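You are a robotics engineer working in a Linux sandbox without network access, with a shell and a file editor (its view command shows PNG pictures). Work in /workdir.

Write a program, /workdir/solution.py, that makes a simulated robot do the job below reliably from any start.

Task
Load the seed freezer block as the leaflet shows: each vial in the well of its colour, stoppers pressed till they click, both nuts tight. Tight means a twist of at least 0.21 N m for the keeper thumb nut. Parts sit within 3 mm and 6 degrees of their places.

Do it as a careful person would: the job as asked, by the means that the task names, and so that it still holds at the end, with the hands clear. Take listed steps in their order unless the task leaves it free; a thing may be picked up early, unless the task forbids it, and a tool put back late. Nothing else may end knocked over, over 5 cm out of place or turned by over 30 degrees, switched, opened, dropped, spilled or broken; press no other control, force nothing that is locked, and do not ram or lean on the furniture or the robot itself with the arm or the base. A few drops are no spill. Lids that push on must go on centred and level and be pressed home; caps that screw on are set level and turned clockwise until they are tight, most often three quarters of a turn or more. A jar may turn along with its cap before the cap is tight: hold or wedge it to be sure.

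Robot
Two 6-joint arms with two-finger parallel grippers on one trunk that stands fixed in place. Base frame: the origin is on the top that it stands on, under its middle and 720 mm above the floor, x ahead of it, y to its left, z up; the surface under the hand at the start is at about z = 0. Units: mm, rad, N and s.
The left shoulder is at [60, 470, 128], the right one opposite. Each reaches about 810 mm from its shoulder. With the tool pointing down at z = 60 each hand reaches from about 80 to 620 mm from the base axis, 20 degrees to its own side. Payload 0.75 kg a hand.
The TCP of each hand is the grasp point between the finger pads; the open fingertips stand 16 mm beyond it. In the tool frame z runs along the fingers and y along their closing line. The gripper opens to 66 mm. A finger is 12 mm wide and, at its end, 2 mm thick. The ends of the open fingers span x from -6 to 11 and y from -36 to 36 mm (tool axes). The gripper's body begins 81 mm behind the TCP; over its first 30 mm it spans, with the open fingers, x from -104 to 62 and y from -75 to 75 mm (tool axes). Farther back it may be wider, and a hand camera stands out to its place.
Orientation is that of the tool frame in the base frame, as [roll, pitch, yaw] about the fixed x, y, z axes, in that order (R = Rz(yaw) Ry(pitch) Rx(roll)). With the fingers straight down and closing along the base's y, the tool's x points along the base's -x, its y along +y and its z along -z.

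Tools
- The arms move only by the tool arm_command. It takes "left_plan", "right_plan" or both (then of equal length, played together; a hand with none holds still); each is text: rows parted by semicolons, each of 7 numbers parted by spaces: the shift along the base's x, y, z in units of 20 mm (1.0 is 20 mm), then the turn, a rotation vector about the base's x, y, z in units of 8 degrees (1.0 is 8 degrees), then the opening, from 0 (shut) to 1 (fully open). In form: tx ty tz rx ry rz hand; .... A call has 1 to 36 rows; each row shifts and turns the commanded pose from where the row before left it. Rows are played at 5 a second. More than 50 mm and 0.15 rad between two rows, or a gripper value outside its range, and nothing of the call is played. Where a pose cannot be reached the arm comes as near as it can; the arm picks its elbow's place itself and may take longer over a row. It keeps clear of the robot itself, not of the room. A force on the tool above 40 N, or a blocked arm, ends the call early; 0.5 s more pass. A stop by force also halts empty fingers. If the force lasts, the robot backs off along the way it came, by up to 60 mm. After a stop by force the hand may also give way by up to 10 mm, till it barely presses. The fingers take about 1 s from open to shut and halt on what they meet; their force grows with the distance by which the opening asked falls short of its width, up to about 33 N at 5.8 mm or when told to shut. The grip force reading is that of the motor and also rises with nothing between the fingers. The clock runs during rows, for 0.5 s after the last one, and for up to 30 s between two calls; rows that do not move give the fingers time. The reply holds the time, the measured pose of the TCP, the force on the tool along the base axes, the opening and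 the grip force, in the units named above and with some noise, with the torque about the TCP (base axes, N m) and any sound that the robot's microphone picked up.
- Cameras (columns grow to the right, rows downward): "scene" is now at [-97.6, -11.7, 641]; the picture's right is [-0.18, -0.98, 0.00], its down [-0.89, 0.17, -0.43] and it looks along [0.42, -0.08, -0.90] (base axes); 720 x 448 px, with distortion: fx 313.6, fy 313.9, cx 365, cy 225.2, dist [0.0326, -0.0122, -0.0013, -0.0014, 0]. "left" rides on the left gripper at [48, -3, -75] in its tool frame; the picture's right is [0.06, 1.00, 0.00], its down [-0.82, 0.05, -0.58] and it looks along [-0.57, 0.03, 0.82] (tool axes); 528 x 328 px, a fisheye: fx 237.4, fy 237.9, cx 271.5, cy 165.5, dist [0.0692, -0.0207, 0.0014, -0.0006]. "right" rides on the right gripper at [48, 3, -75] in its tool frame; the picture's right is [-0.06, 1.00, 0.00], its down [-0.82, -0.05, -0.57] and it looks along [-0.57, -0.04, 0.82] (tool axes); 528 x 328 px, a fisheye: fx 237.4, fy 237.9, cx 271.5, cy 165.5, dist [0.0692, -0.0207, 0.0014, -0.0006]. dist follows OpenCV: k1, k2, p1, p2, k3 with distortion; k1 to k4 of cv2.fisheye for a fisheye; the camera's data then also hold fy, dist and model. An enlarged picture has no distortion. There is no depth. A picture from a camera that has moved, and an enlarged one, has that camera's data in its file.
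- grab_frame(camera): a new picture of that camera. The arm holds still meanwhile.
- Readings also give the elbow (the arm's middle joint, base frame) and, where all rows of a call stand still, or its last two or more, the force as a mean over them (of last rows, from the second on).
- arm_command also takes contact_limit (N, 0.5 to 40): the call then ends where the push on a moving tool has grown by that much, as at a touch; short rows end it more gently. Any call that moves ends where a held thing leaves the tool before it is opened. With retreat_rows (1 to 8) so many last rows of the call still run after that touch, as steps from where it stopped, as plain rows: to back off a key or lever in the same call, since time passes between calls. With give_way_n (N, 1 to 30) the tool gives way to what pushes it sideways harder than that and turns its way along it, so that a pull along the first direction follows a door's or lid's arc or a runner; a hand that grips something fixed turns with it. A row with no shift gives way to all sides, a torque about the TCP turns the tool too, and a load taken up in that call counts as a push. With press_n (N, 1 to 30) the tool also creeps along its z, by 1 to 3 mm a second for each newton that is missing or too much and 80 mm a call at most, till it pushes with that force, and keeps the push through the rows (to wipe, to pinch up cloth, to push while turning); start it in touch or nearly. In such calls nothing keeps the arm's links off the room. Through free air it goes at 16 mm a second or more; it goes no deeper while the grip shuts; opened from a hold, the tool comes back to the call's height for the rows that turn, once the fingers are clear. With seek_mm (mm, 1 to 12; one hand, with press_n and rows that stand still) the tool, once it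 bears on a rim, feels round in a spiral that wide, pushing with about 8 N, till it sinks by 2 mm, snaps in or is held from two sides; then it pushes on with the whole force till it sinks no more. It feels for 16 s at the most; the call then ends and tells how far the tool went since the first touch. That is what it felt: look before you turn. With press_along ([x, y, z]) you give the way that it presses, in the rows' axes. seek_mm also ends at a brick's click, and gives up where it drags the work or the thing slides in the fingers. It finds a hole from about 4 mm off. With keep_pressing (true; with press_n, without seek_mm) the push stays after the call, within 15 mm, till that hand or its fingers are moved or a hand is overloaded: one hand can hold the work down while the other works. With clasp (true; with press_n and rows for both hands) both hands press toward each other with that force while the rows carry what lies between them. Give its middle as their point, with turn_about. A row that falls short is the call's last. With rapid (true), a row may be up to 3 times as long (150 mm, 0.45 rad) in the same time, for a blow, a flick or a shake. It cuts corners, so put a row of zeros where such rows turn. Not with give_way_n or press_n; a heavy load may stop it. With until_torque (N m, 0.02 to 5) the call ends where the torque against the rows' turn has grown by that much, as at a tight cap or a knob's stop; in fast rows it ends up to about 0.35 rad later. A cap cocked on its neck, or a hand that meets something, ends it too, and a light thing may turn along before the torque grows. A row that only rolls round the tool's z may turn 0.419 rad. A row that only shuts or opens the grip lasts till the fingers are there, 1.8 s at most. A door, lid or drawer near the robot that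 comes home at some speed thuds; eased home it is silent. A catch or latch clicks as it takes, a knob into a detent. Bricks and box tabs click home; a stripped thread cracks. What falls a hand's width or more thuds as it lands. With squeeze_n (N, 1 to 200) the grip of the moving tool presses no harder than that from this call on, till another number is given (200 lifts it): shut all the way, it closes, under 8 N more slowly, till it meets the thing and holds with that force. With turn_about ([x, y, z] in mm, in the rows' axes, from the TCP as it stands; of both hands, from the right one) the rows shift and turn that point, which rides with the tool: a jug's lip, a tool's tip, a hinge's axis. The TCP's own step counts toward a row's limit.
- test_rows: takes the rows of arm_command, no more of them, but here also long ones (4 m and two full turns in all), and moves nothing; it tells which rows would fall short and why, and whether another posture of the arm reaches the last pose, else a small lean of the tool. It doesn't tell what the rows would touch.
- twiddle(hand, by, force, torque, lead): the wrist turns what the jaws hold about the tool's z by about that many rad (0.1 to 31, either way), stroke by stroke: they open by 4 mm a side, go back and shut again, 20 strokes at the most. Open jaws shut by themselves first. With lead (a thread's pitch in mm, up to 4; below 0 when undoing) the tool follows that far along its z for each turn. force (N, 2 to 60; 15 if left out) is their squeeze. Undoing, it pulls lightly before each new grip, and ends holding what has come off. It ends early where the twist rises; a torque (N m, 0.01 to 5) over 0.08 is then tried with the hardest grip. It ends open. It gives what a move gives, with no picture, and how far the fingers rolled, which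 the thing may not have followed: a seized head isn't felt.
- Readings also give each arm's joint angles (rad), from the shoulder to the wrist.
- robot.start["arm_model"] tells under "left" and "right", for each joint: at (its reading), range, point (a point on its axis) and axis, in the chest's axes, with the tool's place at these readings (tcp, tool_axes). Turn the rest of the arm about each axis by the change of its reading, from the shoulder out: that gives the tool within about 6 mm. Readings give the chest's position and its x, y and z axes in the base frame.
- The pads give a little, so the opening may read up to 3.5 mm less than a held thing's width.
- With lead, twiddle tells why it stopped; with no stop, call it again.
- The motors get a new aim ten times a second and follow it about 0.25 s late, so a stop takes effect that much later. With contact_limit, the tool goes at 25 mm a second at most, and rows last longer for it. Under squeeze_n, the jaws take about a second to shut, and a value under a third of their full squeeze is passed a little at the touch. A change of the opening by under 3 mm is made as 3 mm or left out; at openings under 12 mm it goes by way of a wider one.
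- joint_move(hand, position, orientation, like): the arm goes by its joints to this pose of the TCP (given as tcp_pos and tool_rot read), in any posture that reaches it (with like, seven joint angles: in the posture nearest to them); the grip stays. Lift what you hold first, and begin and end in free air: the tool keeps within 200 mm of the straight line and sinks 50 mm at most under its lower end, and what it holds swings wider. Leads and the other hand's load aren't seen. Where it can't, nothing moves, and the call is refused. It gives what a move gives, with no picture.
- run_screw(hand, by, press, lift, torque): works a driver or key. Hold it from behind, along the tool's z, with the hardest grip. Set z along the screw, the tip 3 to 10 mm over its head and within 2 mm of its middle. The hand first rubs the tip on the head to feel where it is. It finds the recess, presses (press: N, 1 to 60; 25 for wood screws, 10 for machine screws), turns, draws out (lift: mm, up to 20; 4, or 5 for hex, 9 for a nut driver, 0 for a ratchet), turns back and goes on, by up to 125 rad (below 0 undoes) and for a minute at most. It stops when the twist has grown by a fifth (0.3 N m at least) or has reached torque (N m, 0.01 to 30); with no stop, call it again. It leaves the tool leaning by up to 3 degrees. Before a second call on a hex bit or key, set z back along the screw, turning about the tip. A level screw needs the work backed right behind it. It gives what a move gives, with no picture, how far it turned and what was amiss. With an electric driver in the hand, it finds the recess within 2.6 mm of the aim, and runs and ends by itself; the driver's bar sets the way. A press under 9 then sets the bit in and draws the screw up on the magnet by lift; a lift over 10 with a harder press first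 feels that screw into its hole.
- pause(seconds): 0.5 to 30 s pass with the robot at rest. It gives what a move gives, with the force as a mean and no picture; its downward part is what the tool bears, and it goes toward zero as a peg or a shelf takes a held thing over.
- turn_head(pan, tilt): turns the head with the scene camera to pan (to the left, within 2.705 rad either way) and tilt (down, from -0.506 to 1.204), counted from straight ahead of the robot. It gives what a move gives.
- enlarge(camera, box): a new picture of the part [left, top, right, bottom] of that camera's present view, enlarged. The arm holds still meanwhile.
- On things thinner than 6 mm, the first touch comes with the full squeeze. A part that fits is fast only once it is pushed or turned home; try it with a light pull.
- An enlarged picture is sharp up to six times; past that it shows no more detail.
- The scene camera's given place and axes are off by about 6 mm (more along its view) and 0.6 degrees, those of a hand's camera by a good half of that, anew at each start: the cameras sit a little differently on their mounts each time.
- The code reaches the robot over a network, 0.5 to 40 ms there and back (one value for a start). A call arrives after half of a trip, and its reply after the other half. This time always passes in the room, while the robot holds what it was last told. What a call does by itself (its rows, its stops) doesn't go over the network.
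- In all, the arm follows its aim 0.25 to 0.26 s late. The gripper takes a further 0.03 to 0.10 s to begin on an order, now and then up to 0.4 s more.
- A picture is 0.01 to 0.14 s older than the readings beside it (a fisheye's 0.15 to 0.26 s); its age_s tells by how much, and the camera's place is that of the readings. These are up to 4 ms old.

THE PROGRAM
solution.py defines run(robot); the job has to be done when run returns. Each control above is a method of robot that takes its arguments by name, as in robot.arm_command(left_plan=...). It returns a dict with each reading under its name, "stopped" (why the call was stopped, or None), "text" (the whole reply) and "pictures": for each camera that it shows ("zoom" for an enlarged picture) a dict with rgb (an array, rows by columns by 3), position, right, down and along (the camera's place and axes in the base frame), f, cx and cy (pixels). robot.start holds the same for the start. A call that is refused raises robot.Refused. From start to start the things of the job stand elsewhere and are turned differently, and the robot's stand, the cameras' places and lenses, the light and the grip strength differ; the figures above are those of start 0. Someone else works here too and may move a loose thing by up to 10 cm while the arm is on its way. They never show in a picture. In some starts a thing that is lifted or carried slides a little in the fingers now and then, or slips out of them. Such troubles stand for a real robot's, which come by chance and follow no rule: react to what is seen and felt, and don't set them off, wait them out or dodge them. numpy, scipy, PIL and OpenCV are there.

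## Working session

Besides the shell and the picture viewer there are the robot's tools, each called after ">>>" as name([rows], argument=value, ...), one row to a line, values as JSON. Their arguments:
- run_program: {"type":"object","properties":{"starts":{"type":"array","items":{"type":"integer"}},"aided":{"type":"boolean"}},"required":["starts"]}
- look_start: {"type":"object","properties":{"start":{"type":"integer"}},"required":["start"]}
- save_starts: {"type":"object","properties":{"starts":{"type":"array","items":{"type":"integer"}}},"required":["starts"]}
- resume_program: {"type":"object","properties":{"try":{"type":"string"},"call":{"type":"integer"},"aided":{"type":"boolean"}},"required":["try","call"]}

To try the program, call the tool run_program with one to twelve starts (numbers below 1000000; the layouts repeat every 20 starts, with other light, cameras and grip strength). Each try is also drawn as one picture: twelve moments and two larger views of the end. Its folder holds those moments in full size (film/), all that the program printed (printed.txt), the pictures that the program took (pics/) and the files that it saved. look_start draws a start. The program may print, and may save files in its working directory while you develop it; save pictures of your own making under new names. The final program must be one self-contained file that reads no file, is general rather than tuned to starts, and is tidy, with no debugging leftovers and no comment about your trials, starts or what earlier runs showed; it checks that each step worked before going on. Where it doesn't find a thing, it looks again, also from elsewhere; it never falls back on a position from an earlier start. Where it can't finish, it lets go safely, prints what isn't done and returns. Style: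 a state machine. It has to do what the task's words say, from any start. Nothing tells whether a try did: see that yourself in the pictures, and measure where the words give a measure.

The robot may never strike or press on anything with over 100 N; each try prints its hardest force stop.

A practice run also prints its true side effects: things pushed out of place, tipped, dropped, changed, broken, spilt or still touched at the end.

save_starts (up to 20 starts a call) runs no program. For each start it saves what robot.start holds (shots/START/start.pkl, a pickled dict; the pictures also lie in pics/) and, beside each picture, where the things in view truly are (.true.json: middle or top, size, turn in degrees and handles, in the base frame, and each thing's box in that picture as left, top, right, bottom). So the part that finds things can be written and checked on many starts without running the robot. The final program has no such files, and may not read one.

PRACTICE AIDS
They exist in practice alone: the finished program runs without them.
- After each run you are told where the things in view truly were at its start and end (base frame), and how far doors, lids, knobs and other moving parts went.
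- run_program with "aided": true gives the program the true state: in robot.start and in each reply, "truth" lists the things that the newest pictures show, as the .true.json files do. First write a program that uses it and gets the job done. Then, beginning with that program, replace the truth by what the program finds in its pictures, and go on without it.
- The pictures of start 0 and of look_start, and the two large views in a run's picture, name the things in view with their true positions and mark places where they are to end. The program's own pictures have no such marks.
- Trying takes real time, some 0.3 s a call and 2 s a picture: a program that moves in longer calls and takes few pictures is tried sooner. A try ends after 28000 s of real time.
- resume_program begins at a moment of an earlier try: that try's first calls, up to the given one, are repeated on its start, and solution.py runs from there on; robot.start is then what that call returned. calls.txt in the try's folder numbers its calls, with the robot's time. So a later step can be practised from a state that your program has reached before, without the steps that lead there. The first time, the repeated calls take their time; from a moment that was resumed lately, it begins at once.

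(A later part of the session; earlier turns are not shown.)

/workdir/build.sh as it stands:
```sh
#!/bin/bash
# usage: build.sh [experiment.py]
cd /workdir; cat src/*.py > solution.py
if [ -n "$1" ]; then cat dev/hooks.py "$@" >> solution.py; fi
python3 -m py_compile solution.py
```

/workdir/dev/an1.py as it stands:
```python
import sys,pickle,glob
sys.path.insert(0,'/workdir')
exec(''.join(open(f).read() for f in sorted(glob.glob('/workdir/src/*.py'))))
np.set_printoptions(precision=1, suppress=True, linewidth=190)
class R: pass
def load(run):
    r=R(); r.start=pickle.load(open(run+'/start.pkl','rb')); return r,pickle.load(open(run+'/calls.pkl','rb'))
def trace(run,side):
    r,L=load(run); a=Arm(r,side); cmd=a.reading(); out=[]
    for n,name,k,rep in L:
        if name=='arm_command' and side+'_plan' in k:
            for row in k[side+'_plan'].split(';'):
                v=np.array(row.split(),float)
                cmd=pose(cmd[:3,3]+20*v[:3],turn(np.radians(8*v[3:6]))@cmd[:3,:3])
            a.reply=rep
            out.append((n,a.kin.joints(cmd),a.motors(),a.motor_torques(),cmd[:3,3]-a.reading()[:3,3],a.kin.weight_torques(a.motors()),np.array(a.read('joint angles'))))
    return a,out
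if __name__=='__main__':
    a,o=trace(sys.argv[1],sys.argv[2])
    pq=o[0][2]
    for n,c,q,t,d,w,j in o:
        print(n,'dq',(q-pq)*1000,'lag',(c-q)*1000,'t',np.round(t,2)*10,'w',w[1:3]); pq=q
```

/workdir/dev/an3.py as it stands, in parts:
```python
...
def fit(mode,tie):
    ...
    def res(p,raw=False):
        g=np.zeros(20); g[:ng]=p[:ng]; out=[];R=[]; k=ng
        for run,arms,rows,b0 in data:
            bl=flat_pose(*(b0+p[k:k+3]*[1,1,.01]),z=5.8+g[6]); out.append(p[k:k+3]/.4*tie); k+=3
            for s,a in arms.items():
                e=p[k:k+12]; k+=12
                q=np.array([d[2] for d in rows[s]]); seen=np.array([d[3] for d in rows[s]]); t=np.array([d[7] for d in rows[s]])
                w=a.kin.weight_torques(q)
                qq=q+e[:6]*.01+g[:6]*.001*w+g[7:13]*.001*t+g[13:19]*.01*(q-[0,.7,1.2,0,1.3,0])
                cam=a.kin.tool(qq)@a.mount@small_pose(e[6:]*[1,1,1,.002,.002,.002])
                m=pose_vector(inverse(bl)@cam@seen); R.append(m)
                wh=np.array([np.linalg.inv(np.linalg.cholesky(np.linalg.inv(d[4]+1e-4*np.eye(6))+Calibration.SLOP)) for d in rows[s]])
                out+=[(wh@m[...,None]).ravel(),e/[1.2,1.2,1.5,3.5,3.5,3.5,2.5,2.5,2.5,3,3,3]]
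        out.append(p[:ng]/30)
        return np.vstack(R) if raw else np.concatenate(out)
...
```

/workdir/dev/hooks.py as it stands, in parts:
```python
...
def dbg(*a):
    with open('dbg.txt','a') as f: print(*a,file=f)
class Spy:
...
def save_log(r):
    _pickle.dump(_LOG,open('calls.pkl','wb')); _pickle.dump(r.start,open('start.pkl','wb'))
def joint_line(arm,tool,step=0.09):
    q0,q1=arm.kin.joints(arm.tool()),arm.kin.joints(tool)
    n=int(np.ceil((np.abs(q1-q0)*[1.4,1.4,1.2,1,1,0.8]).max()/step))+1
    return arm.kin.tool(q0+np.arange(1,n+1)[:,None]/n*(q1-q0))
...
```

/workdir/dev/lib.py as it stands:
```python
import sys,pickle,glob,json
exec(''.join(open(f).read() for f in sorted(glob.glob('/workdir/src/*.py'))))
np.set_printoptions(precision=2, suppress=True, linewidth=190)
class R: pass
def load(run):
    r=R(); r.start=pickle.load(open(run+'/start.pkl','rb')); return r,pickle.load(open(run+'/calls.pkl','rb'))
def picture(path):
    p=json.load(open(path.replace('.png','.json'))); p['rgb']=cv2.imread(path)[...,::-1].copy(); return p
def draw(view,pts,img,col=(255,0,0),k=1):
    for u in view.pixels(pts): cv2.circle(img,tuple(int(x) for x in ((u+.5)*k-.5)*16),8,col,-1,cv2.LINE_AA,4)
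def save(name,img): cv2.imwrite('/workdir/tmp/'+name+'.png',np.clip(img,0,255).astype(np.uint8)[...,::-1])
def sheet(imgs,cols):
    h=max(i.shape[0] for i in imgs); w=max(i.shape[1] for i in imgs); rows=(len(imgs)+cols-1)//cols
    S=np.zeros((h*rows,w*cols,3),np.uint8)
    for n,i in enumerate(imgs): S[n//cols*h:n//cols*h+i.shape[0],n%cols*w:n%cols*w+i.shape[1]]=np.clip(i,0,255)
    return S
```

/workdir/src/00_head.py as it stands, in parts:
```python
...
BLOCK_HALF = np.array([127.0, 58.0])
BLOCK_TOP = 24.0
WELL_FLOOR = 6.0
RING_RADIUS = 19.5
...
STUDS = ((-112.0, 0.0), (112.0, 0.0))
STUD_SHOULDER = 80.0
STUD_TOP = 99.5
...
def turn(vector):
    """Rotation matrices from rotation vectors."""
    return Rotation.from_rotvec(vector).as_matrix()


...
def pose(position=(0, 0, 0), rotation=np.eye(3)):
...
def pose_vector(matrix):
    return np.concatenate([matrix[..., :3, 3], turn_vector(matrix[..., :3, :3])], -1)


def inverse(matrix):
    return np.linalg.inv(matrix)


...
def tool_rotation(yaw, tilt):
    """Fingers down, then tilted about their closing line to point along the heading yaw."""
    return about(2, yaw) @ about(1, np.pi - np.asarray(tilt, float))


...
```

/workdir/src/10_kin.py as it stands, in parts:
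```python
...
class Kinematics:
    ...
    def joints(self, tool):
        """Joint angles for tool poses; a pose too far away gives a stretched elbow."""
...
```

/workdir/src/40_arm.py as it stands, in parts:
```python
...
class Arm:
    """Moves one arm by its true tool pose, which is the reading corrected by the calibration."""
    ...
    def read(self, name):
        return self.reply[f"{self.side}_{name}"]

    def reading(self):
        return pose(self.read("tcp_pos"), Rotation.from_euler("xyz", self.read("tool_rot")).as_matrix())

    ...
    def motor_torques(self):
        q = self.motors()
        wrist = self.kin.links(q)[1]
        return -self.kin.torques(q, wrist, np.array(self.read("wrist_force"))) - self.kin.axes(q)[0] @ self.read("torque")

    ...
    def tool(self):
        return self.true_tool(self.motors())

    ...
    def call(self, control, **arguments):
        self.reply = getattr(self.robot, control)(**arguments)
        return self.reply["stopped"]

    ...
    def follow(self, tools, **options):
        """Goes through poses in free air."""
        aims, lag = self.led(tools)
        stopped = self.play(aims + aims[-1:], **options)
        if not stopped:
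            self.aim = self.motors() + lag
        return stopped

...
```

```bash
cd /workdir && cat > dev/an5.py <<'EOF'
exec(open('/workdir/dev/lib.py').read())
np.set_printoptions(precision=1, suppress=True, linewidth=190)
for run,s in (('runs/009_start1','right'),('runs/009_start15','left')):
    r,L=load(run); D=pickle.load(open(run+'/D.pkl','rb')); by={n:rep for n,_,_,rep in L}
    a=Arm(r,s); print(pose_vector(a.mount)[:3])
    for d in [d for d in D if d[0]==s][:19]:
        a.reply=by[d[8]-1]; P=a.kin.tool(d[2]); Rd=a.reading()
        print('%5.0f'%a.reply['t'],'base',P[:3,3]-Rd[:3,3],'tool',pose_vector(inverse(Rd)@P)*[1,1,1,1e3,1e3,1e3],'q',np.round(d[2],1),'pos',Rd[:3,3].round())
EOF
python3 dev/an5.py
```

```text
[ 49.8   1.5 -74.4]
   98 base [-0.3 -2.8 -0.3] tool [-0.8  2.7  0.1  0.1 -2.5  0.4] q [ 1.3  0.5  1.2 -0.2  1.3 -2. ] pos [247. -32. 140.]
  100 base [-1.6 -2.5 -0.3] tool [-0.6  2.9 -0.3  0.4 -2.6  1.1] q [ 0.9  0.7  0.9  0.3  1.3 -1.9] pos [338.  -1. 150.]
  101 base [-1.6 -2.1 -0.2] tool [-0.7  2.6 -0.3 -1.  -3.2  0.6] q [ 0.9  0.7  0.9  0.3  1.3 -1.9] pos [336.  -2. 145.]
  104 base [-1.6 -1.3 -0.5] tool [-0.1  2.1 -0.4 -0.1 -1.3 -1.1] q [ 1.3  0.4  1.4 -0.3  1.  -0.9] pos [248. -24. 149.]
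  110 base [-0.8  0.4  0.7] tool [ 0.3  1.  -0.5 -1.5 -1.9 -0.2] q [1.  0.4 1.4 0.2 0.9 0.3] pos [302. -33. 162.]
  112 base [-0.1  0.3 -0.2] tool [ 0.   0.3  0.2 -0.7  0.5 -0.8] q [1.  0.7 0.9 0.1 1.5 0.9] pos [307. -37. 148.]
  114 base [0.2 0.2 0.1] tool [-0.1  0.3 -0.  -1.  -0.6  1.6] q [1.  0.7 1.  0.2 1.2 1.3] pos [294.   6. 141.]
  117 base [ 1.  -0.3  0.7] tool [-1.   0.7 -0.4 -0.4 -1.3  0.5] q [ 1.2  0.8  0.7 -0.2  1.2  2. ] pos [289.  88. 166.]
  118 base [ 1.1 -0.1  0.3] tool [-0.9  0.7  0.   0.8 -1.1 -0.3] q [ 1.2  0.8  0.7 -0.2  1.2  2. ] pos [289.  85. 158.]
  119 base [ 1.2 -0.2  0.5] tool [-1.   0.8 -0.1  0.8 -1.   0.3] q [ 1.2  0.8  0.7 -0.2  1.2  2. ] pos [290.  87. 162.]
  122 base [-0.5  0.4 -0.1] tool [ 0.5  0.4  0.1 -1.1 -1.5 -1.3] q [1.  0.7 0.9 0.1 1.5 0.9] pos [306. -38. 153.]
  125 base [-0.6  0.8  0.3] tool [ 0.   1.1  0.1 -0.9 -1.7 -0.3] q [1.  0.4 1.4 0.3 0.9 0.2] pos [303. -34. 157.]
  126 base [-0.9  0.7  0.4] tool [ 0.3  1.2 -0.1 -1.6 -2.1 -0.5] q [1.  0.4 1.4 0.3 0.9 0.2] pos [302. -34. 156.]
  132 base [-1.6 -1.6 -0.8] tool [-0.   2.4 -0.1 -2.1 -2.8  1.2] q [ 1.3  0.4  1.4 -0.3  1.  -1. ] pos [249. -29. 147.]
  134 base [-1.5 -2.3 -0.3] tool [-0.5  2.7 -0.3 -0.7 -3.3  0.4] q [ 0.9  0.7  0.9  0.3  1.3 -1.9] pos [336.   3. 159.]
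  137 base [-0.5 -3.  -0.2] tool [-1.   2.9  0.1 -1.3 -2.3  0.1] q [ 1.3  0.5  1.2 -0.2  1.3 -2. ] pos [247. -38. 148.]
  143 base [-1.5 -0.3 -0.3] tool [ 0.9  1.3  0.3 -1.7 -1.8  1.4] q [ 1.1  0.7  0.9  0.   1.5 -0. ] pos [274.  -4. 138.]
  145 base [-1.7 -0.1 -0.2] tool [ 0.8  1.5  0.2 -1.8 -0.9  0.4] q [ 1.1  0.7  0.9  0.   1.5 -0. ] pos [276.  -3. 147.]
  147 base [-1.8 -0.1 -0.3] tool [ 0.8  1.6  0.3 -2.6 -1.8 -1. ] q [ 1.1  0.7  0.9  0.   1.5 -0. ] pos [277.  -1. 148.]
[ 46.9  -3.  -74.8]
   13 base [ 1.1 -1.1 -0. ] tool [ 0.8 -1.3  0.2  2.   0.1 -0.3] q [-1.1  0.8  0.8 -0.   1.5 -2.4] pos [306.  -8. 155.]
   15 base [ 0.5 -0.8  0.1] tool [ 0.2 -0.9  0.2  2.8 -1.2 -0.6] q [-0.9  0.7  1.  -0.2  1.1 -1.7] pos [371.  -3. 152.]
   19 base [ 0.5  0.3 -0.3] tool [-0.4  0.4  0.4  0.2  0.3  0.8] q [-1.1  0.8  0.8  0.2  1.2 -1.2] pos [324. -48. 165.]
   20 base [ 0.3  0.4 -0.5] tool [-0.3  0.5  0.5 -1.   0.9 -0.9] q [-1.1  0.8  0.8  0.1  1.5 -1.1] pos [341.   8. 155.]
   23 base [ 0.3  1.1 -0.3] tool [ 0.4  1.1 -0.1 -0.3 -0.3 -0.8] q [-1.   0.7  1.  -0.2  1.2 -0.3] pos [301. -25. 142.]
   26 base [ 1.7  1.  -0.4] tool [ 1.2  1.4  0.5 -0.6  1.3  0.9] q [-1.   0.6  1.   0.1  1.2  0.6] pos [367.  20. 166.]
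   29 base [ 1.9  1.  -0.1] tool [ 1.8  1.1  0.6 -1.1  2.4  0.7] q [-1.1  0.3  1.6  0.3  0.9  0.7] pos [302.  80. 157.]
   32 base [ 1.9  1.  -0.3] tool [ 1.9  1.  -0.1 -1.3  0.1 -0.7] q [-0.8  0.7  0.8 -0.2  1.7  1.4] pos [387. 109. 149.]
   33 base [ 1.9  0.9 -0.1] tool [ 1.9  1.  -0.2 -0.1  1.4  0.5] q [-0.8  0.7  0.9 -0.2  1.6  1.4] pos [388. 111. 145.]
   36 base [1.7 0.8 0.1] tool [ 1.5  1.1  0.5 -0.7  1.8  0. ] q [-1.1  0.3  1.6  0.4  0.9  0.7] pos [302.  80. 151.]
   37 base [ 2.2  1.1 -0.4] tool [ 2.   1.2  0.9 -0.3  2.6 -0.5] q [-1.1  0.3  1.6  0.3  0.9  0.7] pos [301.  80. 150.]
   40 base [ 2.   0.9 -0.5] tool [1.2 1.8 0.8 0.  1.1 0.3] q [-1.   0.6  1.   0.1  1.2  0.6] pos [366.  19. 164.]
   43 base [ 0.5  0.7 -0.1] tool [ 0.1  0.9 -0.2 -0.2 -0.5  0. ] q [-1.   0.7  0.9 -0.2  1.2 -0.3] pos [301. -26. 149.]
   46 base [ 0.4  0.6 -0.7] tool [-0.2  0.8  0.6  0.3 -0.4  0.2] q [-1.2  0.8  0.8  0.2  1.2 -1.2] pos [326. -48. 158.]
   49 base [ 0.6 -0.4  0.4] tool [-0.  -0.8 -0.2  1.  -0.1  1.1] q [-0.9  0.7  1.  -0.2  1.1 -1.7] pos [370.  -1. 152.]
   51 base [ 1.1 -0.9  0. ] tool [ 0.6 -1.2  0.1  3.2  0.7  0.1] q [-1.1  0.7  0.8  0.   1.5 -2.4] pos [307.  -1. 172.]
   58 base [0.8 0.9 0.2] tool [ 0.3  1.1 -0.2 -0.8  1.3 -0.5] q [-1.   0.8  0.9  0.   1.5 -0. ] pos [343.  38. 140.]
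   60 base [ 1.   1.1 -0.2] tool [ 0.3  1.4  0.3 -0.6 -0.4 -1.5] q [-1.   0.8  0.8  0.   1.5 -0. ] pos [341.  37. 146.]
   62 base [ 0.9  0.8 -0.1] tool [ 0.2  1.2  0.1 -0.3  0.4 -1.1] q [-1.   0.7  0.9  0.   1.5 -0. ] pos [343.  41. 141.]
```

```bash
cd /workdir && sed -e 's/q=np.array(\[d\[2\] for d in rows\[s\]\])/q=np.array([a.kin.joints(d[6]) for d in rows[s]])/' dev/an3.py > dev/an3b.py && python3 dev/an3b.py
```

```text
base 1 cost 251.2131802317211 
 g [ 0.   -0.14  0.02  4.06  5.26 -4.91] 
 sd [30.    0.09  0.93  1.48  1.61  7.59] 
 rms [0.39 0.44 0.36 0.18 0.1  0.11]
tq 1 cost 223.19036202927538 
 g [  0.    -0.32   0.1    0.69   3.02   1.48   0.12   0.12  -0.09  -0.57  -5.91  -1.91 -16.19] 
 sd [30.    0.1   0.96  2.03  2.04  7.78  0.69  0.25  0.05  0.12  1.78  0.45  5.13] 
 rms [0.32 0.4  0.35 0.17 0.1  0.1 ]
[1.25 0.3  0.64] 
   [-0.77  0.96 -0.39  2.59 -0.61  0.5  -4.62 -1.54 -1.98 -0.55 -1.36 -0.28] 
   [ 0.63  0.68 -0.27 -0.98 -1.66  0.84  2.25  5.61 -3.92 -3.26  0.78  0.35]
[ 2.72 -0.36 -0.45] 
   [-2.48  1.29 -1.1   4.72 -3.13 -2.62 -1.72 -0.02  2.2  -0.66  0.76  0.38] 
   [ 1.31  0.79 -1.04 -3.47 -1.19  3.89  2.21 -0.43 -3.53 -0.7  -0.07  0.23]
[ 2.72 -0.73 -0.59] 
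   [ 0.48 -0.31  0.74 -2.17 -2.5   1.01  1.58  0.7  -2.49 -0.78 -0.8  -0.63] 
   [-1.15  0.71 -0.67  2.07  0.17  7.33  0.97  4.74  5.24 -0.99  0.83  1.38]
all 1 cost 221.28704863001195 
 g [  0.    -0.51  -0.05   5.67   9.37   2.85  -0.01   0.17  -0.09  -0.55  -5.63  -2.08 -16.22  -0.08   0.15   0.07   0.29   0.41  -0.03] 
 sd [30.    0.53  1.17  4.93  5.25 11.15  0.7   0.26  0.05  0.13  1.84  0.47  5.24  0.15  0.34  0.14  0.33  0.34  0.02] 
 rms [0.32 0.4  0.35 0.17 0.1  0.1 ]
base 0 cost 201.82931348962543 
 g [ 0.   -0.36 -0.38  2.05  6.49 -0.79] 
 sd [30.    0.09  0.93  1.48  1.6   7.57] 
 rms [0.39 0.4  0.34 0.16 0.1  0.11]
```

```bash
cd /workdir && cat > dev/an2.py <<'EOF'
exec(open('/workdir/dev/an1.py').read().split("if __name__")[0])
from scipy.optimize import least_squares
for run in ('runs/009_start1','runs/009_start8','runs/009_start15'):
  for side in('left','right'):
    a,o=trace(run,side); sg=np.array([-1,1,1,-1,1,-1]) if side=='left' else np.ones(6)
    C=np.array([a.kin.tool(x[1]) for x in o]); Q=np.array([x[6][[0,1,3,4,5,6]]*sg+[0,.1955,-.1955,0,0,0] for x in o]); T=np.array([x[3] for x in o]); W=np.array([x[5] for x in o])
    r,L=load(run); R0=Arm(r,side).reading(); Rn=R0[:3,:3].T@tool_rotation(0,0)
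    def lag(p): return a.kin.joints(pose(C[:,:3,3]+p[:3],C[:,:3,:3]@Rn@turn(p[3:6])))-Q
    def res(p): return np.r_[((lag(p)-T*p[6:12]*1e-3-W*np.r_[0,p[12:16],0]*1e-3)*1000).ravel(),p[3:6]*100]
    s=least_squares(res,np.r_[np.zeros(6),10,9,5,30,14,70,0,0,0,0],loss='soft_l1')
    p=s.x; E=res(p)[:-3].reshape(-1,6); print(run,side,'cmd0',R0[:3,3]+p[:3],p[3:6]*1000,'k',1000/p[6:12],'sag',p[12:],'rms',E.std(0))
    if run.endswith('t1') and side=='right':
        pq=Q[0]
        for l,t,r,q,w in zip(lag(p),T,E,Q,W): print('  dq',(q-pq)*1000,'t',t*10,'res',r,w[1:3]); pq=q
EOF
python3 dev/an2.py
```

```text
runs/009_start1 left cmd0 [345.5  80.3 230.5] [ 8.1 -5.9  0.9] k [152.1 129.8 235.3  44.5  81.7  26.6] sag [-2.3 -1.4 -1.2  2.3] rms [2.  3.3 4.9 3.2 4.2 4.6]
runs/009_start1 right cmd0 [ 325.3 -141.2  229.2] [-6.7 -5.8 -1.3] k [ 168.7  144.1  228.5   44.5 1811.3   14.7] sag [ -2.1  -1.9 -11.8  -8.5] rms [3.  3.6 5.5 3.  4.5 3.7]
  dq [0. 0. 0. 0. 0. 0.] t [ -5.3 -23.9  13.4   1.3   0.1  -0.5] res [-0.9  1.7  8.5 -4.2 -7.6 -2.9] [2.6 4.2]
  dq [ 1092.   676.  -479.  -227.  -262. -1686.] t [ -0.2  17.  -18.   -1.   -3.1  -0.6] res [ 3.3  5.6 -8.3  1.8  0.9 -0.3] [6.9 4. ]
  dq [ 185.  115.  -88.  -37.  -42. -274.] t [  1.2  19.  -18.8  -1.1  -1.8  -0.6] res [ 0.8  1.9 -2.3  0.7  1.3 -6.4] [7.5 4. ]
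  dq [-319.  183. -317.  501.   35.  117.] t [  2.   14.  -19.3   0.9   3.2   0.5] res [-6.   2.   3.4  0.2  1.8  0.7] [8.7 4.2]
  dq [  2.  -5.  24.   5. -19.   2.] t [  3.6 -34.6  12.6   1.3  -3.2   0.3] res [-2.5 -0.2 -6.1  4.1  1.7 -8.3] [8.7 4.2]
  dq [ 335. -311.  504. -581. -333.  932.] t [  2.9 -32.9  14.4  -0.9  -3.4  -0.4] res [-1.1  0.2 -4.  -3.   4.2  3.6] [7.  4.3]
  dq [-295.    4.  -45.  559.  -35. 1204.] t [-6.1 -8.1 -6.2  1.5 -3.6  1.2] res [ -2.7   2.2  -3.    4.4   3.7 -10. ] [7.2 4.4]
  dq [  30.  279. -450. -147.  572.  644.] t [  2.7  28.3 -12.2  -0.9   3.1   0.1] res [ 1.3 -7.2  0.6  1.2 -0.4  4.7] [8.5 4.1]
  dq [  31.  -44.  118.   94. -293.  323.] t [  6.5 -36.2   4.6   1.1  -2.1   0.9] res [ 0.9  0.   2.7 -4.4 -2.4 -1.2] [8.4 4.2]
  dq [ 202.  168. -326. -406.  -17.  766.] t [  3.5  23.9 -11.5  -1.    3.    0.3] res [-0.1  0.3 -3.9 -1.3  2.7 -1.9] [9.3 4.3]
  dq [-7.  0. 19. 14. -2. -5.] t [  0.5 -25.    7.9   0.8   0.9  -0.3] res [-6.  -1.8  3.2  4.9 -3.3 -6.3] [9.2 4.3]
  dq [-1. -2. -7.  5. -9. -9.] t [ -0.  -24.2 -12.   -0.5  -3.2   0. ] res [-7.2 -3.1 -3.4  8.5  0.6 -3.9] [9.3 4.3]
  dq [ -232.  -126.   185.   310.   337. -1073.] t [ -5.4 -40.4   9.9   1.    3.4  -0.4] res [-2.6  6.1 -4.4  2.8  8.5 -1.3] [8.5 4.1]
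  dq [ -48. -277.  494.  213. -621. -731.] t [ -4.  -36.4  14.5   1.1  -3.2   0.2] res [-0.6 -1.3 -0.6 -2.8 -0.7  0.4] [7.1 4.4]
  dq [ 11.  -4.   4. -29.  -7.  29.] t [  6.4 -31.2   6.5  -1.1  -1.7  -0.4] res [-0.5 -3.1  2.9 -3.7 -2.8  5.6] [7.1 4.4]
  dq [  283.     9.    -9.  -547.   113. -1209.] t [  2.6  18.1 -14.4  -1.3   3.1  -0.7] res [ 1.1 -1.6  2.6  1.3  0.6 -4.8] [7.  4.2]
  dq [-316.  311. -538.  547.  332. -882.] t [ -2.3  21.3 -15.5   1.5   3.1  -0.4] res [-3.9 -2.5  3.1  0.4 -2.9 -0.6] [8.7 4.2]
  dq [ 314. -204.  344. -519.  -28. -129.] t [  5.3 -41.1  10.1  -1.3  -1.4  -0.5] res [ 3.9  0.3  5.4 -3.8 -6.4  1.5] [7.4 4. ]
  dq [-107.  249. -426.  217.  262. 1995.] t [ -6.5  23.5 -12.3   0.8   3.3   0.5] res [-0.4 -5.   7.7 -0.2 -2.   1.4] [8.9 4.2]
  dq [-12. -35.  95.  22. -86.  -8.] t [ 5.   7.4 15.5  1.1 -3.5  0.4] res [-1.4  0.7 -2.9 -0.2 -0.6 -2.4] [8.8 4.2]
  dq [ -2.  -7. -20.  -1.  10.  -9.] t [ 2.7  7.6 12.8  1.5 -3.   0.3] res [ 0.9  0.3  8.2 -0.6 -6.   3. ] [8.8 4.2]
  dq [ -1.   6. -10.   3.   0.   2.] t [-3.3 20.4 14.6  1.2 -0.8  0.4] res [ 4.2 -0.2  6.2 -1.8 -5.8  2.8] [8.8 4.2]
  dq [  8. -16.  45.  -5. -20.  10.] t [ 1.7 24.2 12.4  1.4 -0.9  0.4] res [ 1.4  0.9 -7.   0.4  3.4 -1. ] [8.7 4.2]
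  dq [ 2.  5. -7.  3. -2.  2.] t [ 2.4 24.  10.2 -0.5  0.1  0.5] res [ 2.5 -0.6 -2.6  4.5  5.  -1.8] [8.7 4.2]
  dq [-3.  0. -7.  0.  8. -9.] t [ 5.3 17.   4.1  1.1  0.1  0.3] res [-1.4  6.4 -3.1  0.5  7.3  1.2] [8.7 4.2]
  dq [ -4.  24. -45.   4.  25.   2.] t [-1.1 20.7 14.5  0.8 -3.6  0.4] res [ 3.6 -1.2  4.4 -3.8 -2.   1.2] [8.8 4.2]
  dq [ -5. -10.  35.  -7. -16.  -7.] t [ 5.4  0.1 11.5  0.7 -3.7  0.5] res [-1.7  7.4 -2.9  1.2  2.3  0.9] [8.8 4.2]
  dq [ 14. -19.  14.   2.  -2.  15.] t [  7.  -32.1  14.1   0.2  -2.6   0.2] res [-2.7 -7.3  3.2  2.6 -4.9  2. ] [8.7 4.2]
  dq [-18.   5. -35.   7.  11. -19.] t [ -6.1  22.6 -13.9   1.1   3.3   0. ] res [  3.    6.2 -11.4  -4.2   8.8   1.9] [8.7 4.2]
  dq [-12.   0.  12.  -7.  14. -12.] t [ -4.2 -29.5  12.5  -1.    0.6  -0.4] res [ 0.9  5.  -9.4 -3.4  8.5  3.8] [8.7 4.2]
  dq [  33.   44. -110.    0.   49.   35.] t [ -1.4  22.4 -14.1  -0.5   3.2   0.1] res [ 4.7 -3.3  5.7  1.7 -3.   3.4] [8.9 4.2]
  dq [  4. -46. 142.  -6. -82.  -2.] t [  0.6 -36.2  12.5  -0.8  -3.1  -0.6] res [ 1.1  2.5 -7.8  1.6  5.   3.5] [8.7 4.2]
  dq [-30.  -3.   7.   9.  -5. -21.] t [ -2.2 -36.6  11.    0.9  -3.   -0.3] res [-1.7 -3.6  3.   2.6 -5.6 -3.2] [8.7 4.2]
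  dq [-1117.  -999.   867.    -5.   148.    18.] t [ -2.  -20.3  14.2  -0.1   2.9  -0.3] res [-4.6 -0.   9.7  0.  -5.9 -1.1] [2.4 4.2]
runs/009_start8 left cmd0 [342.6  85.3 230.3] [ 9.3 -5.6  2.6] k [542.5 141.7 185.3  36.5 174.8  18.2] sag [ -1.7  -1.5 -15.1 -22.6] rms [3.4 5.1 6.8 2.3 4.1 5.1]
runs/009_start8 right cmd0 [ 330.  -258.   229.8] [-4.9 -8.2 -2. ] k [152.1 140.2 175.1  64.  147.9  17.1] sag [-2.4 -1.2 -9.  -6.1] rms [1.8 4.4 5.6 2.8 3.7 3.2]
runs/009_start15 left cmd0 [327.6 136.3 230.9] [ 7.3 -5.   1.1] k [123.1 146.5 225.3  38.6 246.6  22.8] sag [-2.1 -2.  -1.1 -1.7] rms [2.  3.1 4.2 3.2 3.4 4.3]
runs/009_start15 right cmd0 [ 299.9 -188.1  274.1] [-7.6 -8.4 -2.5] k [138.6 137.2 209.7  35.1 134.7  33.2] sag [-2.2 -1.6 -9.7 -1. ] rms [2.5 3.1 4.9 2.2 3.9 4.8]
```

```bash
cd /workdir && cat >> dev/an2.py <<'EOF'
EOF
sed -i 's/^    if run.endswith.*/    X=np.array([np.r_[a.kin.tool(q+e*1e-3)[:3,3]-a.kin.tool(q)[:3,3],1e3*turn_vector(a.kin.tool(q+e*1e-3)[:3,:3]@a.kin.tool(q)[:3,:3].T)] for q,e in zip(Q,E)]); print("   cart",X.std(0))\n    if 0:/' dev/an2.py && python3 dev/an2.py; cat runs/008_start2/solution.py | tail -40; head -c 2500 runs/008_start2/printed.txt; ls runs/008_start2
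```

```text
runs/009_start1 left cmd0 [345.5  80.3 230.5] [ 8.1 -5.9  0.9] k [152.1 129.8 235.3  44.5  81.7  26.6] sag [-2.3 -1.4 -1.2  2.3] rms [2.  3.3 4.9 3.2 4.2 4.6]
   cart [0.8 0.6 1.4 4.2 2.5 3.5]
runs/009_start1 right cmd0 [ 325.3 -141.2  229.2] [-6.7 -5.8 -1.3] k [ 168.7  144.1  228.5   44.5 1811.3   14.7] sag [ -2.1  -1.9 -11.8  -8.5] rms [3.  3.6 5.5 3.  4.5 3.7]
   cart [1.2 0.9 1.7 4.2 2.9 3.5]
runs/009_start8 left cmd0 [342.6  85.3 230.3] [ 9.3 -5.6  2.6] k [542.5 141.7 185.3  36.5 174.8  18.2] sag [ -1.7  -1.5 -15.1 -22.6] rms [3.4 5.1 6.8 2.3 4.1 5.1]
   cart [1.2 1.4 1.4 4.  2.8 3.8]
runs/009_start8 right cmd0 [ 330.  -258.   229.8] [-4.9 -8.2 -2. ] k [152.1 140.2 175.1  64.  147.9  17.1] sag [-2.4 -1.2 -9.  -6.1] rms [1.8 4.4 5.6 2.8 3.7 3.2]
   cart [0.9 0.9 1.5 4.1 3.  2.9]
runs/009_start15 left cmd0 [327.6 136.3 230.9] [ 7.3 -5.   1.1] k [123.1 146.5 225.3  38.6 246.6  22.8] sag [-2.1 -2.  -1.1 -1.7] rms [2.  3.1 4.2 3.2 3.4 4.3]
   cart [0.8 0.6 1.3 2.8 3.1 3.2]
runs/009_start15 right cmd0 [ 299.9 -188.1  274.1] [-7.6 -8.4 -2.5] k [138.6 137.2 209.7  35.1 134.7  33.2] sag [-2.2 -1.6 -9.7 -1. ] rms [2.5 3.1 4.9 2.2 3.9 4.8]
   cart [1.1 0.8 1.4 3.1 2.9 3.8]
            p1,R1=s.pose(h)
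            0 and print(' go',h,np.array(p),'err',p1-p,np.degrees(rv(R1@R.T)),'F',r[h+'_wrist_force'],r[h+'_torque'],r['stopped'],'t',r['t'],'real %.2f'%r['_real'])
        return r
    def snap(s,h,tag='',box=None):
        r=s.call('grab_frame',camera=h) if box is None else s.call('enlarge',camera=h,box=box)
        p=r['pictures'][h if box is None else 'zoom']
        s.log.append(dict(tag=tag,cam=h,pic=p,read={k:v for k,v in s.last.items() if k not in('pictures',)},truth=r.get('truth')))
        return r
    def save(s): pickle.dump(s.log,open('log.pkl','wb')); pickle.dump(s.calls,open('calls.pkl','wb')); pickle.dump(s.r.start,open('start.pkl','wb'))
def zoom_at(b,cam,X,half):
    p=b.full[cam]
    if cam!='scene':
        pos,R=b.pose(cam); c=(R.T@(np.array(X)-pos)-[48,0,-75])@np.array([[0,1,0],[-.82,0,-.575],[-.575,0,.82]]).T
        r=np.hypot(c[0],c[1]); s=np.arctan2(r,c[2])/r; u=p['cx']+p['f']*c[0]*s; v=p['cy']+p['f']*c[1]*s
    else:
        d=np.array(X)-p['position']; u=p['cx']+p['f']*d@p['right']/(d@p['along']); v=p['cy']+p['f']*d@p['down']/(d@p['along'])
    H,W=p['rgb'].shape[:2]; k=1 if cam!='scene' else 1.6
    box=[int(max(0,u-half*k)),int(max(0,v-half)),int(min(W,u+half*k)),int(min(H,v+half))]
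    b.snap(cam,'z',box=box)
def run(robot):
    b=Bot(robot); h='left'; b.full=robot.start['pictures']
    p=b.full['scene']
    def ground(u,v,z):
        d=p['along']+p['right']*(u-p['cx'])/p['f']+p['down']*(v-p['cy'])/p['f']; return p['position']+d*(z-p['position'][2])/d[2]
    nut=ground(240,217,7); print(nut)
    for X,half,zz in ((nut,40,60),([517,451,31],75,115),([225,13,10],40,55)):
        X=np.array(X,float); d=X[:2]-[60,470]; rad=np.degrees(np.arctan2(d[1],d[0])); d/=np.linalg.norm(d)
        pos=np.r_[X[:2]-d*70,zz]
        b.go(h,pos+[0,0,110],toolR(rad,20),still=1); b.go(h,pos,toolR(rad,20),it=2,still=1)
        zoom_at(b,h,X,half)
        b.go(h,pos+[0,0,130],toolR(rad,20),still=1)
    b.open[h]=0.4
    al=p['along']; 
    pos=np.array([260,150,280.])
    y=-p['right']; z=p['down']; R=np.column_stack([np.cross(y,z),y,z])
    b.go(h,pos,toolR(0),it=1,still=1)
    a=np.arctan2(al[1],al[0])
    for R in (toolR(np.degrees(a),-35),toolR(np.degrees(a),0),toolR(np.degrees(a)-90,0)):
        b.go(h,pos,R,it=2,still=1); zoom_at(b,'scene',pos+R@[0,0,-70],80)
    b.save()
[358.99 507.55   7.  ]
calls.pkl
calls.txt
film
film.png
log.pkl
pics
printed.txt
solution.py
start.pkl
```

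```bash
cd /workdir && sed -i 's/^BLOCK_TOP = 24.0/BLOCK_TOP = 30.0/; s/^WELL_FLOOR = 6.0/WELL_FLOOR = 10.0/; s/^STUD_SHOULDER = 80.0/STUD_SHOULDER = 84.5/' src/00_head.py && cat > dev/e2.py <<'EOF'
def run(robot):
    robot=Spy(robot); a=Arm(robot,'right')
    G=pose((510,-470,150),tool_rotation(0,0))
    a.follow(joint_line(a,G))
    p0=a.reading(); j0=np.array(a.read('joint angles')); c=np.zeros(3)
    for d,n in (((.6,0,0),14),((-.6,0,0),20),((0,.6,0),10),((0,-.6,0),14),((0,0,-2.5),12),((0,0,2.5),14)):
        for i in range(n):
            c+=d
            a.call('arm_command',right_plan='%f %f %f 0 0 0 1'%tuple(np.array(d)/20))
            dbg(np.round(c,1),np.round(a.reading()[:3,3]-p0[:3,3],1),((np.array(a.read('joint angles'))-j0)*1000).round().astype(int)[[0,1,3,4,5,6]],np.round(a.motor_torques(),1))
    save_log(robot)
EOF
./build.sh dev/e2.py
```

```text
(no output)
```

>>> run_program(starts=[1], aided=true)

```text
start 1: the program ran to its end; ended at 63 s after 85 calls; force stops 0; side effects: none; picture: runs/010_start1/film.png
truly, at the start (base frame, mm): seed freezer block middle [292.0, 41.0, 50.0], turned -79.0 degrees; seed vial middle [66.0, 309.0, 31.0], turned 163.0 degrees; seed vial middle [466.0, 238.0, 31.0], turned 131.0 degrees; seed vial middle [383.0, 329.0, 31.0], turned 84.0 degrees; seed vial middle [433.0, 141.0, 31.0], turned -2.0 degrees; seed vial middle [143.0, 160.0, 31.0], turned -109.0 degrees; seed vial middle [445.0, 187.0, 31.0], turned 68.0 degrees; seed vial middle [264.0, 487.0, 31.0], turned 171.0 degrees; silica gel cartridge middle [429.0, 66.0, 36.0], turned -144.0 degrees; keeper plate middle [431.0, -99.0, 12.0], turned 89.0 degrees; stopper middle [118.0, 72.0, 10.0], turned -9.0 degrees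; stopper middle [289.0, -370.0, 10.0], turned 23.0 degrees; stopper middle [23.0, -311.0, 10.0], turned -18.0 degrees; stopper middle [289.0, -204.0, 10.0], turned -128.0 degrees; stopper middle [292.0, -307.0, 10.0], turned -174.0 degrees; stopper middle [129.0, -205.0, 10.0], turned 106.0 degrees
truly, at the end (base frame, mm): seed freezer block middle [292.0, 41.0, 50.0], turned -79.0 degrees; seed vial middle [66.0, 309.0, 31.0], turned 163.0 degrees; seed vial middle [466.0, 238.0, 31.0], turned 131.0 degrees; seed vial middle [383.0, 329.0, 31.0], turned 84.0 degrees; seed vial middle [433.0, 141.0, 31.0], turned -2.0 degrees; seed vial middle [143.0, 160.0, 31.0], turned -109.0 degrees; seed vial middle [445.0, 187.0, 31.0], turned 68.0 degrees; seed vial middle [264.0, 487.0, 31.0], turned 171.0 degrees; silica gel cartridge middle [429.0, 66.0, 36.0], turned -144.0 degrees; keeper plate middle [431.0, -99.0, 12.0], turned 89.0 degrees; stopper middle [118.0, 72.0, 10.0], turned -9.0 degrees; stopper middle [289.0, -370.0, 10.0], turned 23.0 degrees; stopper middle [23.0, -311.0, 10.0], turned -18.0 degrees; stopper middle [289.0, -204.0, 10.0], turned -128.0 degrees; stopper middle [292.0, -307.0, 10.0], turned -174.0 degrees; stopper middle [129.0, -205.0, 10.0], turned 106.0 degrees
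```

```bash
cd /workdir && cat runs/010_start1/dbg.txt | tr -s ' '
```

```text
[0.6 0. 0. ] [ 0.2 0. -0.8] [ 0 2 0 0 -2 0] [-0.7 1.7 1. 0.1 -0.4 -0. ]
[1.2 0. 0. ] [ 0.3 0.1 -2.8] [-2 7 0 3 -2 -1] [ 0.1 1.9 -1. 0.1 0.2 -0. ]
[1.8 0. 0. ] [ 0.6 0. -3.4] [-4 10 -2 7 2 -5] [-0.3 2.2 -1.6 0.1 0.3 -0. ]
[2.4 0. 0. ] [ 0.9 -0.1 -3.7] [-4 12 -4 7 2 -5] [-0.4 1.9 -1.4 0.1 0.3 0. ]
[3. 0. 0.] [ 1. -0.2 -3.7] [-4 12 -4 7 2 -5] [-0.4 2. -1.5 0.1 0.2 -0. ]
[3.6 0. 0. ] [ 2.3 -0.3 -4.2] [ -4 17 -11 7 4 -5] [-0.7 2.3 -1.7 0.1 0.3 -0. ]
[4.2 0. 0. ] [ 2.6 -1. -4.5] [ -7 19 -13 7 4 -7] [-0.3 2.1 -1.6 0.1 0.3 0. ]
[4.8 0. 0. ] [ 4.1 -1.4 -4.7] [ -7 23 -18 7 4 -7] [ 0.3 1.5 -1.9 0.1 0.3 0. ]
[5.4 0. 0. ] [ 4.2 -1.4 -4.6] [ -7 23 -18 7 4 -7] [-0.1 2.6 -1.3 0. 0.4 -0. ]
[6. 0. 0.] [ 5.7 -1.1 -4.2] [ -7 28 -28 7 9 -7] [-0.5 2.1 -1.6 0.1 0.3 -0. ]
[6.6 0. 0. ] [ 5.9 -1.1 -4.1] [ -7 28 -28 7 9 -7] [-0.7 1.5 -1.8 0.1 0.4 0. ]
[7.2 0. 0. ] [ 6.1 -1.6 -4.5] [ -7 31 -30 7 11 -7] [-0.1 2.1 -1.5 0. 0.2 0. ]
[7.8 0. 0. ] [ 6.3 -1.6 -4.5] [ -7 31 -30 7 11 -7] [-0.3 2.5 -1.2 0. 0.2 0. ]
[8.4 0. 0. ] [ 7.4 -1.4 -4.3] [ -7 35 -39 7 12 -7] [ 0.1 1.7 -1.8 0.1 0.3 -0. ]
[7.8 0. 0. ] [ 7.5 -1.4 -4.2] [ -7 35 -39 7 14 -7] [-0.5 1.4 -0.9 0.1 0.3 -0. ]
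[7.2 0. 0. ] [ 7.5 -1.5 -4.2] [ -7 35 -39 7 14 -7] [-0.2 1.4 -1.1 0.1 0.3 0. ]
[6.6 0. 0. ] [ 7.5 -1.5 -4.3] [ -7 35 -39 7 14 -7] [-0.1 0.8 0.1 0.1 0.1 -0. ]
[6. 0. 0.] [ 7.4 -1.5 -4.4] [ -7 37 -39 9 14 -7] [-0.1 0.3 1.4 0.1 -0.1 -0. ]
[5.4 0. 0. ] [ 6.2 -1.6 -6.3] [ -7 37 -32 9 12 -7] [-0.2 0.2 1.5 0.1 -0.3 -0. ]
[4.8 0. 0. ] [ 6. -1.6 -6.5] [ -7 37 -32 9 12 -7] [-0.4 -0. 1.4 0.1 -0.3 -0. ]
[4.2 0. 0. ] [ 5.5 -1.5 -7.3] [ -7 37 -28 9 12 -7] [-0.4 0.2 1.5 0.1 -0.3 -0. ]
[3.6 0. 0. ] [ 4.9 -1.5 -8. ] [ -7 35 -27 9 12 -7] [-0.2 -0.6 1.4 0. -0.3 -0. ]
[3. 0. 0.] [ 4.4 -1.5 -8.5] [ -7 35 -25 9 11 -7] [-0.2 -0.9 1.3 0.1 -0.3 -0. ]
[2.4 0. 0. ] [ 4.1 -1.8 -9. ] [ -7 35 -23 9 11 -7] [-0.1 -0.9 1.4 0.1 -0.3 -0. ]
[1.8 0. 0. ] [ 3.7 -1.8 -9.5] [ -7 35 -20 9 11 -7] [ 0. -0.8 1.6 0.1 -0.3 -0. ]
[1.2 0. 0. ] [ 3. -1.7 -10.9] [ -7 35 -16 9 7 -7] [ 0. -1.4 1.3 0.1 -0.3 -0. ]
[0.6 0. 0. ] [ 2.6 -1.6 -11.9] [ -7 35 -13 9 5 -7] [-0.3 -1.5 1.5 0.1 -0.3 -0. ]
[0. 0. 0.] [ 1.9 -1.6 -12.4] [-7 35 -9 9 4 -7] [-0.1 -2.1 1.3 0.1 -0.3 0. ]
[-0.6 0. 0. ] [ 1.4 -1.6 -13. ] [-7 35 -7 9 4 -7] [ 0.1 -2.5 1.1 0.1 -0.3 -0. ]
[-1.2 0. 0. ] [ 1. -1.7 -14.2] [-7 35 -2 9 2 -7] [ 0.4 -2.9 1.2 0.1 -0.3 -0. ]
[-1.8 0. 0. ] [ 0.6 -1.7 -14.7] [-7 33 0 9 0 -7] [-0.1 -2.5 1.2 0.1 -0.3 -0. ]
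[-2.4 0. 0. ] [ 0.2 -1.7 -15.2] [-7 33 1 9 0 -7] [ 0.2 -2.6 1.2 0. -0.3 -0.1]
[-3. 0. 0.] [ -1.3 -1.8 -17. ] [-7 33 8 9 -3 -7] [-0.3 -3.4 1.3 0. -0.3 -0. ]
[-3.6 0. 0. ] [ -1.4 -1.8 -17. ] [-7 33 10 9 -3 -7] [-0.2 -3.2 1.2 0. -0.3 0. ]
[-3.6 0.6 0. ] [ -1.5 -1.9 -17. ] [-7 31 10 9 -3 -7] [-0.2 -3.2 1.3 0. -0.3 0. ]
[-3.6 1.2 0. ] [ -1.6 -1.9 -16.7] [-7 31 10 9 -3 -7] [ 0.2 -3.5 1.4 0.1 -0. -0. ]
[-3.6 1.8 0. ] [ -1.8 -1.8 -16.6] [-7 31 12 9 -3 -7] [ 0.3 -3.2 1.3 0.1 -0.1 -0. ]
[-3.6 2.4 0. ] [ -2.1 -1.5 -17.1] [-7 30 13 9 -3 -7] [ 0.2 -3.3 1.4 0. -0.3 0.1]
[-3.6 3. 0. ] [ -2.1 -0.3 -17.3] [-6 30 13 9 -5 -7] [ 0.3 -3. 1.5 0.1 -0.3 0.1]
[-3.6 3.6 0. ] [ -2.2 0.1 -17.2] [-4 30 15 9 -5 -5] [ 0.4 -3.3 0.9 0.1 -0.3 0.1]
[-3.6 4.2 0. ] [ -2.3 0.4 -17. ] [-4 30 15 9 -5 -5] [ 0.5 -2.7 1.1 0. -0.2 0. ]
[-3.6 4.8 0. ] [ -2.4 2. -17.2] [ 0 28 15 9 -5 -1] [ 0.2 -3.3 0.4 0.1 0. 0. ]
[-3.6 5.4 0. ] [ -2.4 2.5 -17.1] [ 1 28 15 9 -5 0] [ 0.3 -3.1 0.7 0.1 -0.2 0.1]
[-3.6 6. 0. ] [ -2.5 2.9 -17. ] [ 1 28 15 9 -5 0] [ 0.4 -2.8 0.9 0.1 -0.2 0.1]
[-3.6 5.4 0. ] [ -2.6 2.9 -16.9] [ 1 28 17 9 -5 0] [ 0.1 -3.2 0.7 0.1 -0.1 0. ]
[-3.6 4.8 0. ] [ -2.6 3. -16.8] [ 1 28 17 9 -5 0] [-0.1 -2.6 -0.7 0. 0.1 0. ]
[-3.6 4.2 0. ] [ -2.6 3. -16.6] [ 1 26 17 9 -5 0] [ 0.1 -2.9 0.4 0.1 -0.1 0. ]
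[-3.6 3.6 0. ] [ -2.6 3. -16.5] [ 1 26 17 9 -5 0] [ 0.2 -2.9 0.2 0.1 -0. 0. ]
[-3.6 3. 0. ] [ -2.7 2.2 -16.4] [ 1 26 17 9 -5 0] [-0.3 -2.7 0.7 0. -0.3 -0. ]
[-3.6 2.4 0. ] [ -2.6 1.6 -16.2] [ 0 26 17 9 -5 -1] [-0. -2.7 0.7 0.1 -0.3 -0. ]
[-3.6 1.8 0. ] [ -2.7 1.1 -16.1] [-2 26 17 9 -5 -3] [ 0.2 -3.2 -0.1 0. 0.1 -0.1]
[-3.6 1.2 0. ] [ -2.8 1. -16. ] [-2 24 17 9 -5 -3] [-0. -3. -0.2 0. 0.1 -0. ]
[-3.6 0.6 0. ] [ -2.7 0.6 -15.7] [-4 24 17 9 -5 -5] [-0.5 -2.5 -0.8 0. 0. -0. ]
[-3.6 -0. 0. ] [ -2.6 0.5 -15.6] [-4 24 17 9 -5 -5] [-0.7 -2.3 -0.6 0.1 0. -0. ]
[-3.6 -0.6 0. ] [ -2.8 -1.6 -15.7] [-7 24 17 9 -5 -8] [-0.4 -2.3 0.9 0.1 -0.3 -0. ]
[-3.6 -1.2 0. ] [ -2.9 -1.7 -15.6] [-7 24 17 9 -5 -8] [-0. -2.5 0.7 0. -0.3 -0. ]
[-3.6 -1.8 0. ] [ -2.9 -2.4 -15.4] [ -9 24 17 9 -5 -10] [-0.2 -2.6 0.6 0. -0.3 -0.1]
[-3.6 -2.4 0. ] [ -3. -2.4 -15.3] [-11 23 17 9 -5 -10] [-0.4 -2.6 0.3 0. 0.1 -0. ]
[-3.6 -2.4 -2.5] [ -2.7 -2.5 -15.9] [-11 23 20 9 -10 -10] [-0.2 -2.3 1.2 0. -0.3 -0. ]
[-3.6 -2.4 -5. ] [ -2.8 -2.5 -17.1] [-11 23 24 9 -16 -10] [-0.2 -1.8 1.7 -0. -0.4 -0. ]
[-3.6 -2.4 -7.5] [ -3. -3.1 -19.3] [-13 23 33 9 -26 -14] [-0.1 -2.3 1.2 0.1 -0.3 -0. ]
[ -3.6 -2.4 -10. ] [ -2.2 -3.2 -20.4] [-13 23 36 9 -33 -14] [-0.3 -0.8 1.6 0. -0.3 -0.1]
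[ -3.6 -2.4 -12.5] [ -1.7 -3.3 -20.7] [-13 23 38 9 -36 -14] [-0.1 -0.7 1.5 0. -0.3 -0. ]
[ -3.6 -2.4 -15. ] [ -1.6 -3.6 -22.3] [-13 23 43 9 -45 -14] [-0.1 -0.2 1.6 0.1 -0.3 -0. ]
[ -3.6 -2.4 -17.5] [ -2.6 -3.8 -25.4] [-13 23 54 9 -56 -14] [ 0.2 -0.6 1.3 -0. -0.3 0. ]
[ -3.6 -2.4 -20. ] [ -2.3 -3.6 -26.1] [-13 21 57 9 -61 -14] [-0.5 -0.4 1.5 0. -0.3 0. ]
[ -3.6 -2.4 -22.5] [ -2. -3.7 -27.5] [-13 21 61 9 -68 -14] [-0. -0.1 1.4 0. -0.3 -0. ]
[ -3.6 -2.4 -25. ] [ -2.2 -3.5 -29.1] [-13 21 68 9 -77 -14] [ 0. 0.8 1.8 0. -0.3 -0. ]
[ -3.6 -2.4 -27.5] [ -2.6 -3.6 -31.8] [-13 21 76 9 -84 -14] [-0.5 0.4 1.3 0. -0.3 -0. ]
[ -3.6 -2.4 -30. ] [ -2.2 -3.6 -32.9] [-13 21 80 9 -91 -14] [-0.1 0.8 1.5 0. -0.3 -0. ]
[ -3.6 -2.4 -27.5] [ -2.2 -3.6 -33.1] [-13 21 80 9 -92 -14] [0.1 0. 1.2 0. 0.2 0. ]
[ -3.6 -2.4 -25. ] [ -3.8 -3.5 -33.1] [-13 23 80 9 -85 -14] [-0.4 0.3 -0.8 0. 0.3 -0.1]
[ -3.6 -2.4 -22.5] [ -4.7 -3.6 -32.5] [-13 23 78 9 -77 -14] [-0.2 -0.1 -1.9 0. 0.3 0. ]
[ -3.6 -2.4 -20. ] [ -5. -3.6 -31.6] [-13 23 75 9 -71 -14] [ 0.1 -0.5 -2. 0. 0.3 0. ]
[ -3.6 -2.4 -17.5] [ -5.2 -3.5 -30.4] [-13 23 71 9 -64 -14] [-0.1 -0.9 -1.8 0. 0.4 -0. ]
[ -3.6 -2.4 -15. ] [ -4.9 -3.5 -27.8] [-13 21 62 9 -56 -14] [-0.1 -1. -1.5 0. 0.3 0. ]
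[ -3.6 -2.4 -12.5] [ -4.4 -3.7 -24.9] [-13 21 52 9 -45 -14] [ 0.3 -0.9 -1.9 0. 0.3 0. ]
[ -3.6 -2.4 -10. ] [ -4.2 -3.6 -23.9] [-13 21 50 9 -40 -14] [-0.2 -0.9 -1.6 0. 0.4 0. ]
[-3.6 -2.4 -7.5] [ -4.4 -3.5 -21.7] [-13 21 43 9 -31 -14] [-0.1 -1.3 -1.6 0. 0.3 -0. ]
[-3.6 -2.4 -5. ] [ -4.1 -3.6 -19.7] [-13 21 36 9 -24 -14] [-0.2 -1.6 -2. 0. 0.3 -0. ]
[-3.6 -2.4 -2.5] [ -3.9 -3.7 -18.3] [-13 21 31 9 -17 -14] [ 0.1 -1.8 -1.8 0. 0.3 0. ]
[-3.6 -2.4 0. ] [ -4. -3.6 -16.1] [-13 21 24 9 -9 -14] [-0.3 -2. -2. -0. 0.3 -0. ]
[-3.6 -2.4 2.5] [ -3.7 -3.8 -13.5] [-13 21 15 9 0 -14] [-0.2 -2.1 -2.1 -0. 0.3 -0. ]
[-3.6 -2.4 5. ] [ -4.1 -3.8 -12.2] [-13 21 12 9 7 -14] [-0.8 -2.2 -1.8 -0. 0.3 -0. ]
```

```bash
cd /workdir && cat > dev/an6.py <<'EOF'
exec(open('/workdir/dev/an1.py').read().split("if __name__")[0])
np.set_printoptions(precision=2)
for run in ('runs/009_start1','runs/009_start8','runs/009_start15'):
  for side in('left','right'):
    a,o=trace(run,side)
    T=np.array([x[3] for x in o]); W=np.array([x[5] for x in o]); Q=np.array([x[2] for x in o])
    print(run,side,'hi',np.percentile(T,90,axis=0),'lo',np.percentile(T,10,axis=0),'w',np.median(W[:,1]),'park',T[0,1:3],W[0,1:3])
EOF
python3 dev/an6.py
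```

```text
runs/009_start1 left hi [0.47 1.89 1.55 0.1  0.44 0.04] lo [-0.42 -3.41 -1.72 -0.09 -0.47 -0.05] w 7.918652922407443 park [-1.6   1.72] [2.56 4.19]
runs/009_start1 right hi [0.54 2.38 1.45 0.14 0.32 0.05] lo [-0.54 -3.63 -1.52 -0.1  -0.34 -0.05] w 8.699509710270217 park [-2.39  1.34] [2.61 4.19]
runs/009_start8 left hi [0.44 2.16 1.44 0.1  0.41 0.05] lo [-0.27 -3.66 -1.54 -0.08 -0.44 -0.05] w 8.106582839619964 park [-1.97  1.57] [2.56 4.19]
runs/009_start8 right hi [0.33 1.92 1.5  0.11 0.4  0.06] lo [-0.27 -3.38 -1.78 -0.1  -0.44 -0.04] w 7.6431886589362685 park [-1.82  1.48] [2.66 4.18]
runs/009_start15 left hi [0.58 2.29 1.49 0.1  0.36 0.06] lo [-0.26 -3.61 -1.44 -0.1  -0.39 -0.05] w 8.772534390701768 park [-2.15  1.49] [2.59 4.19]
runs/009_start15 right hi [0.5  2.31 1.64 0.1  0.4  0.06] lo [-0.4  -3.89 -1.76 -0.1  -0.4  -0.03] w 8.725750939250107 park [-1.94  1.69] [2.6  4.18]
```

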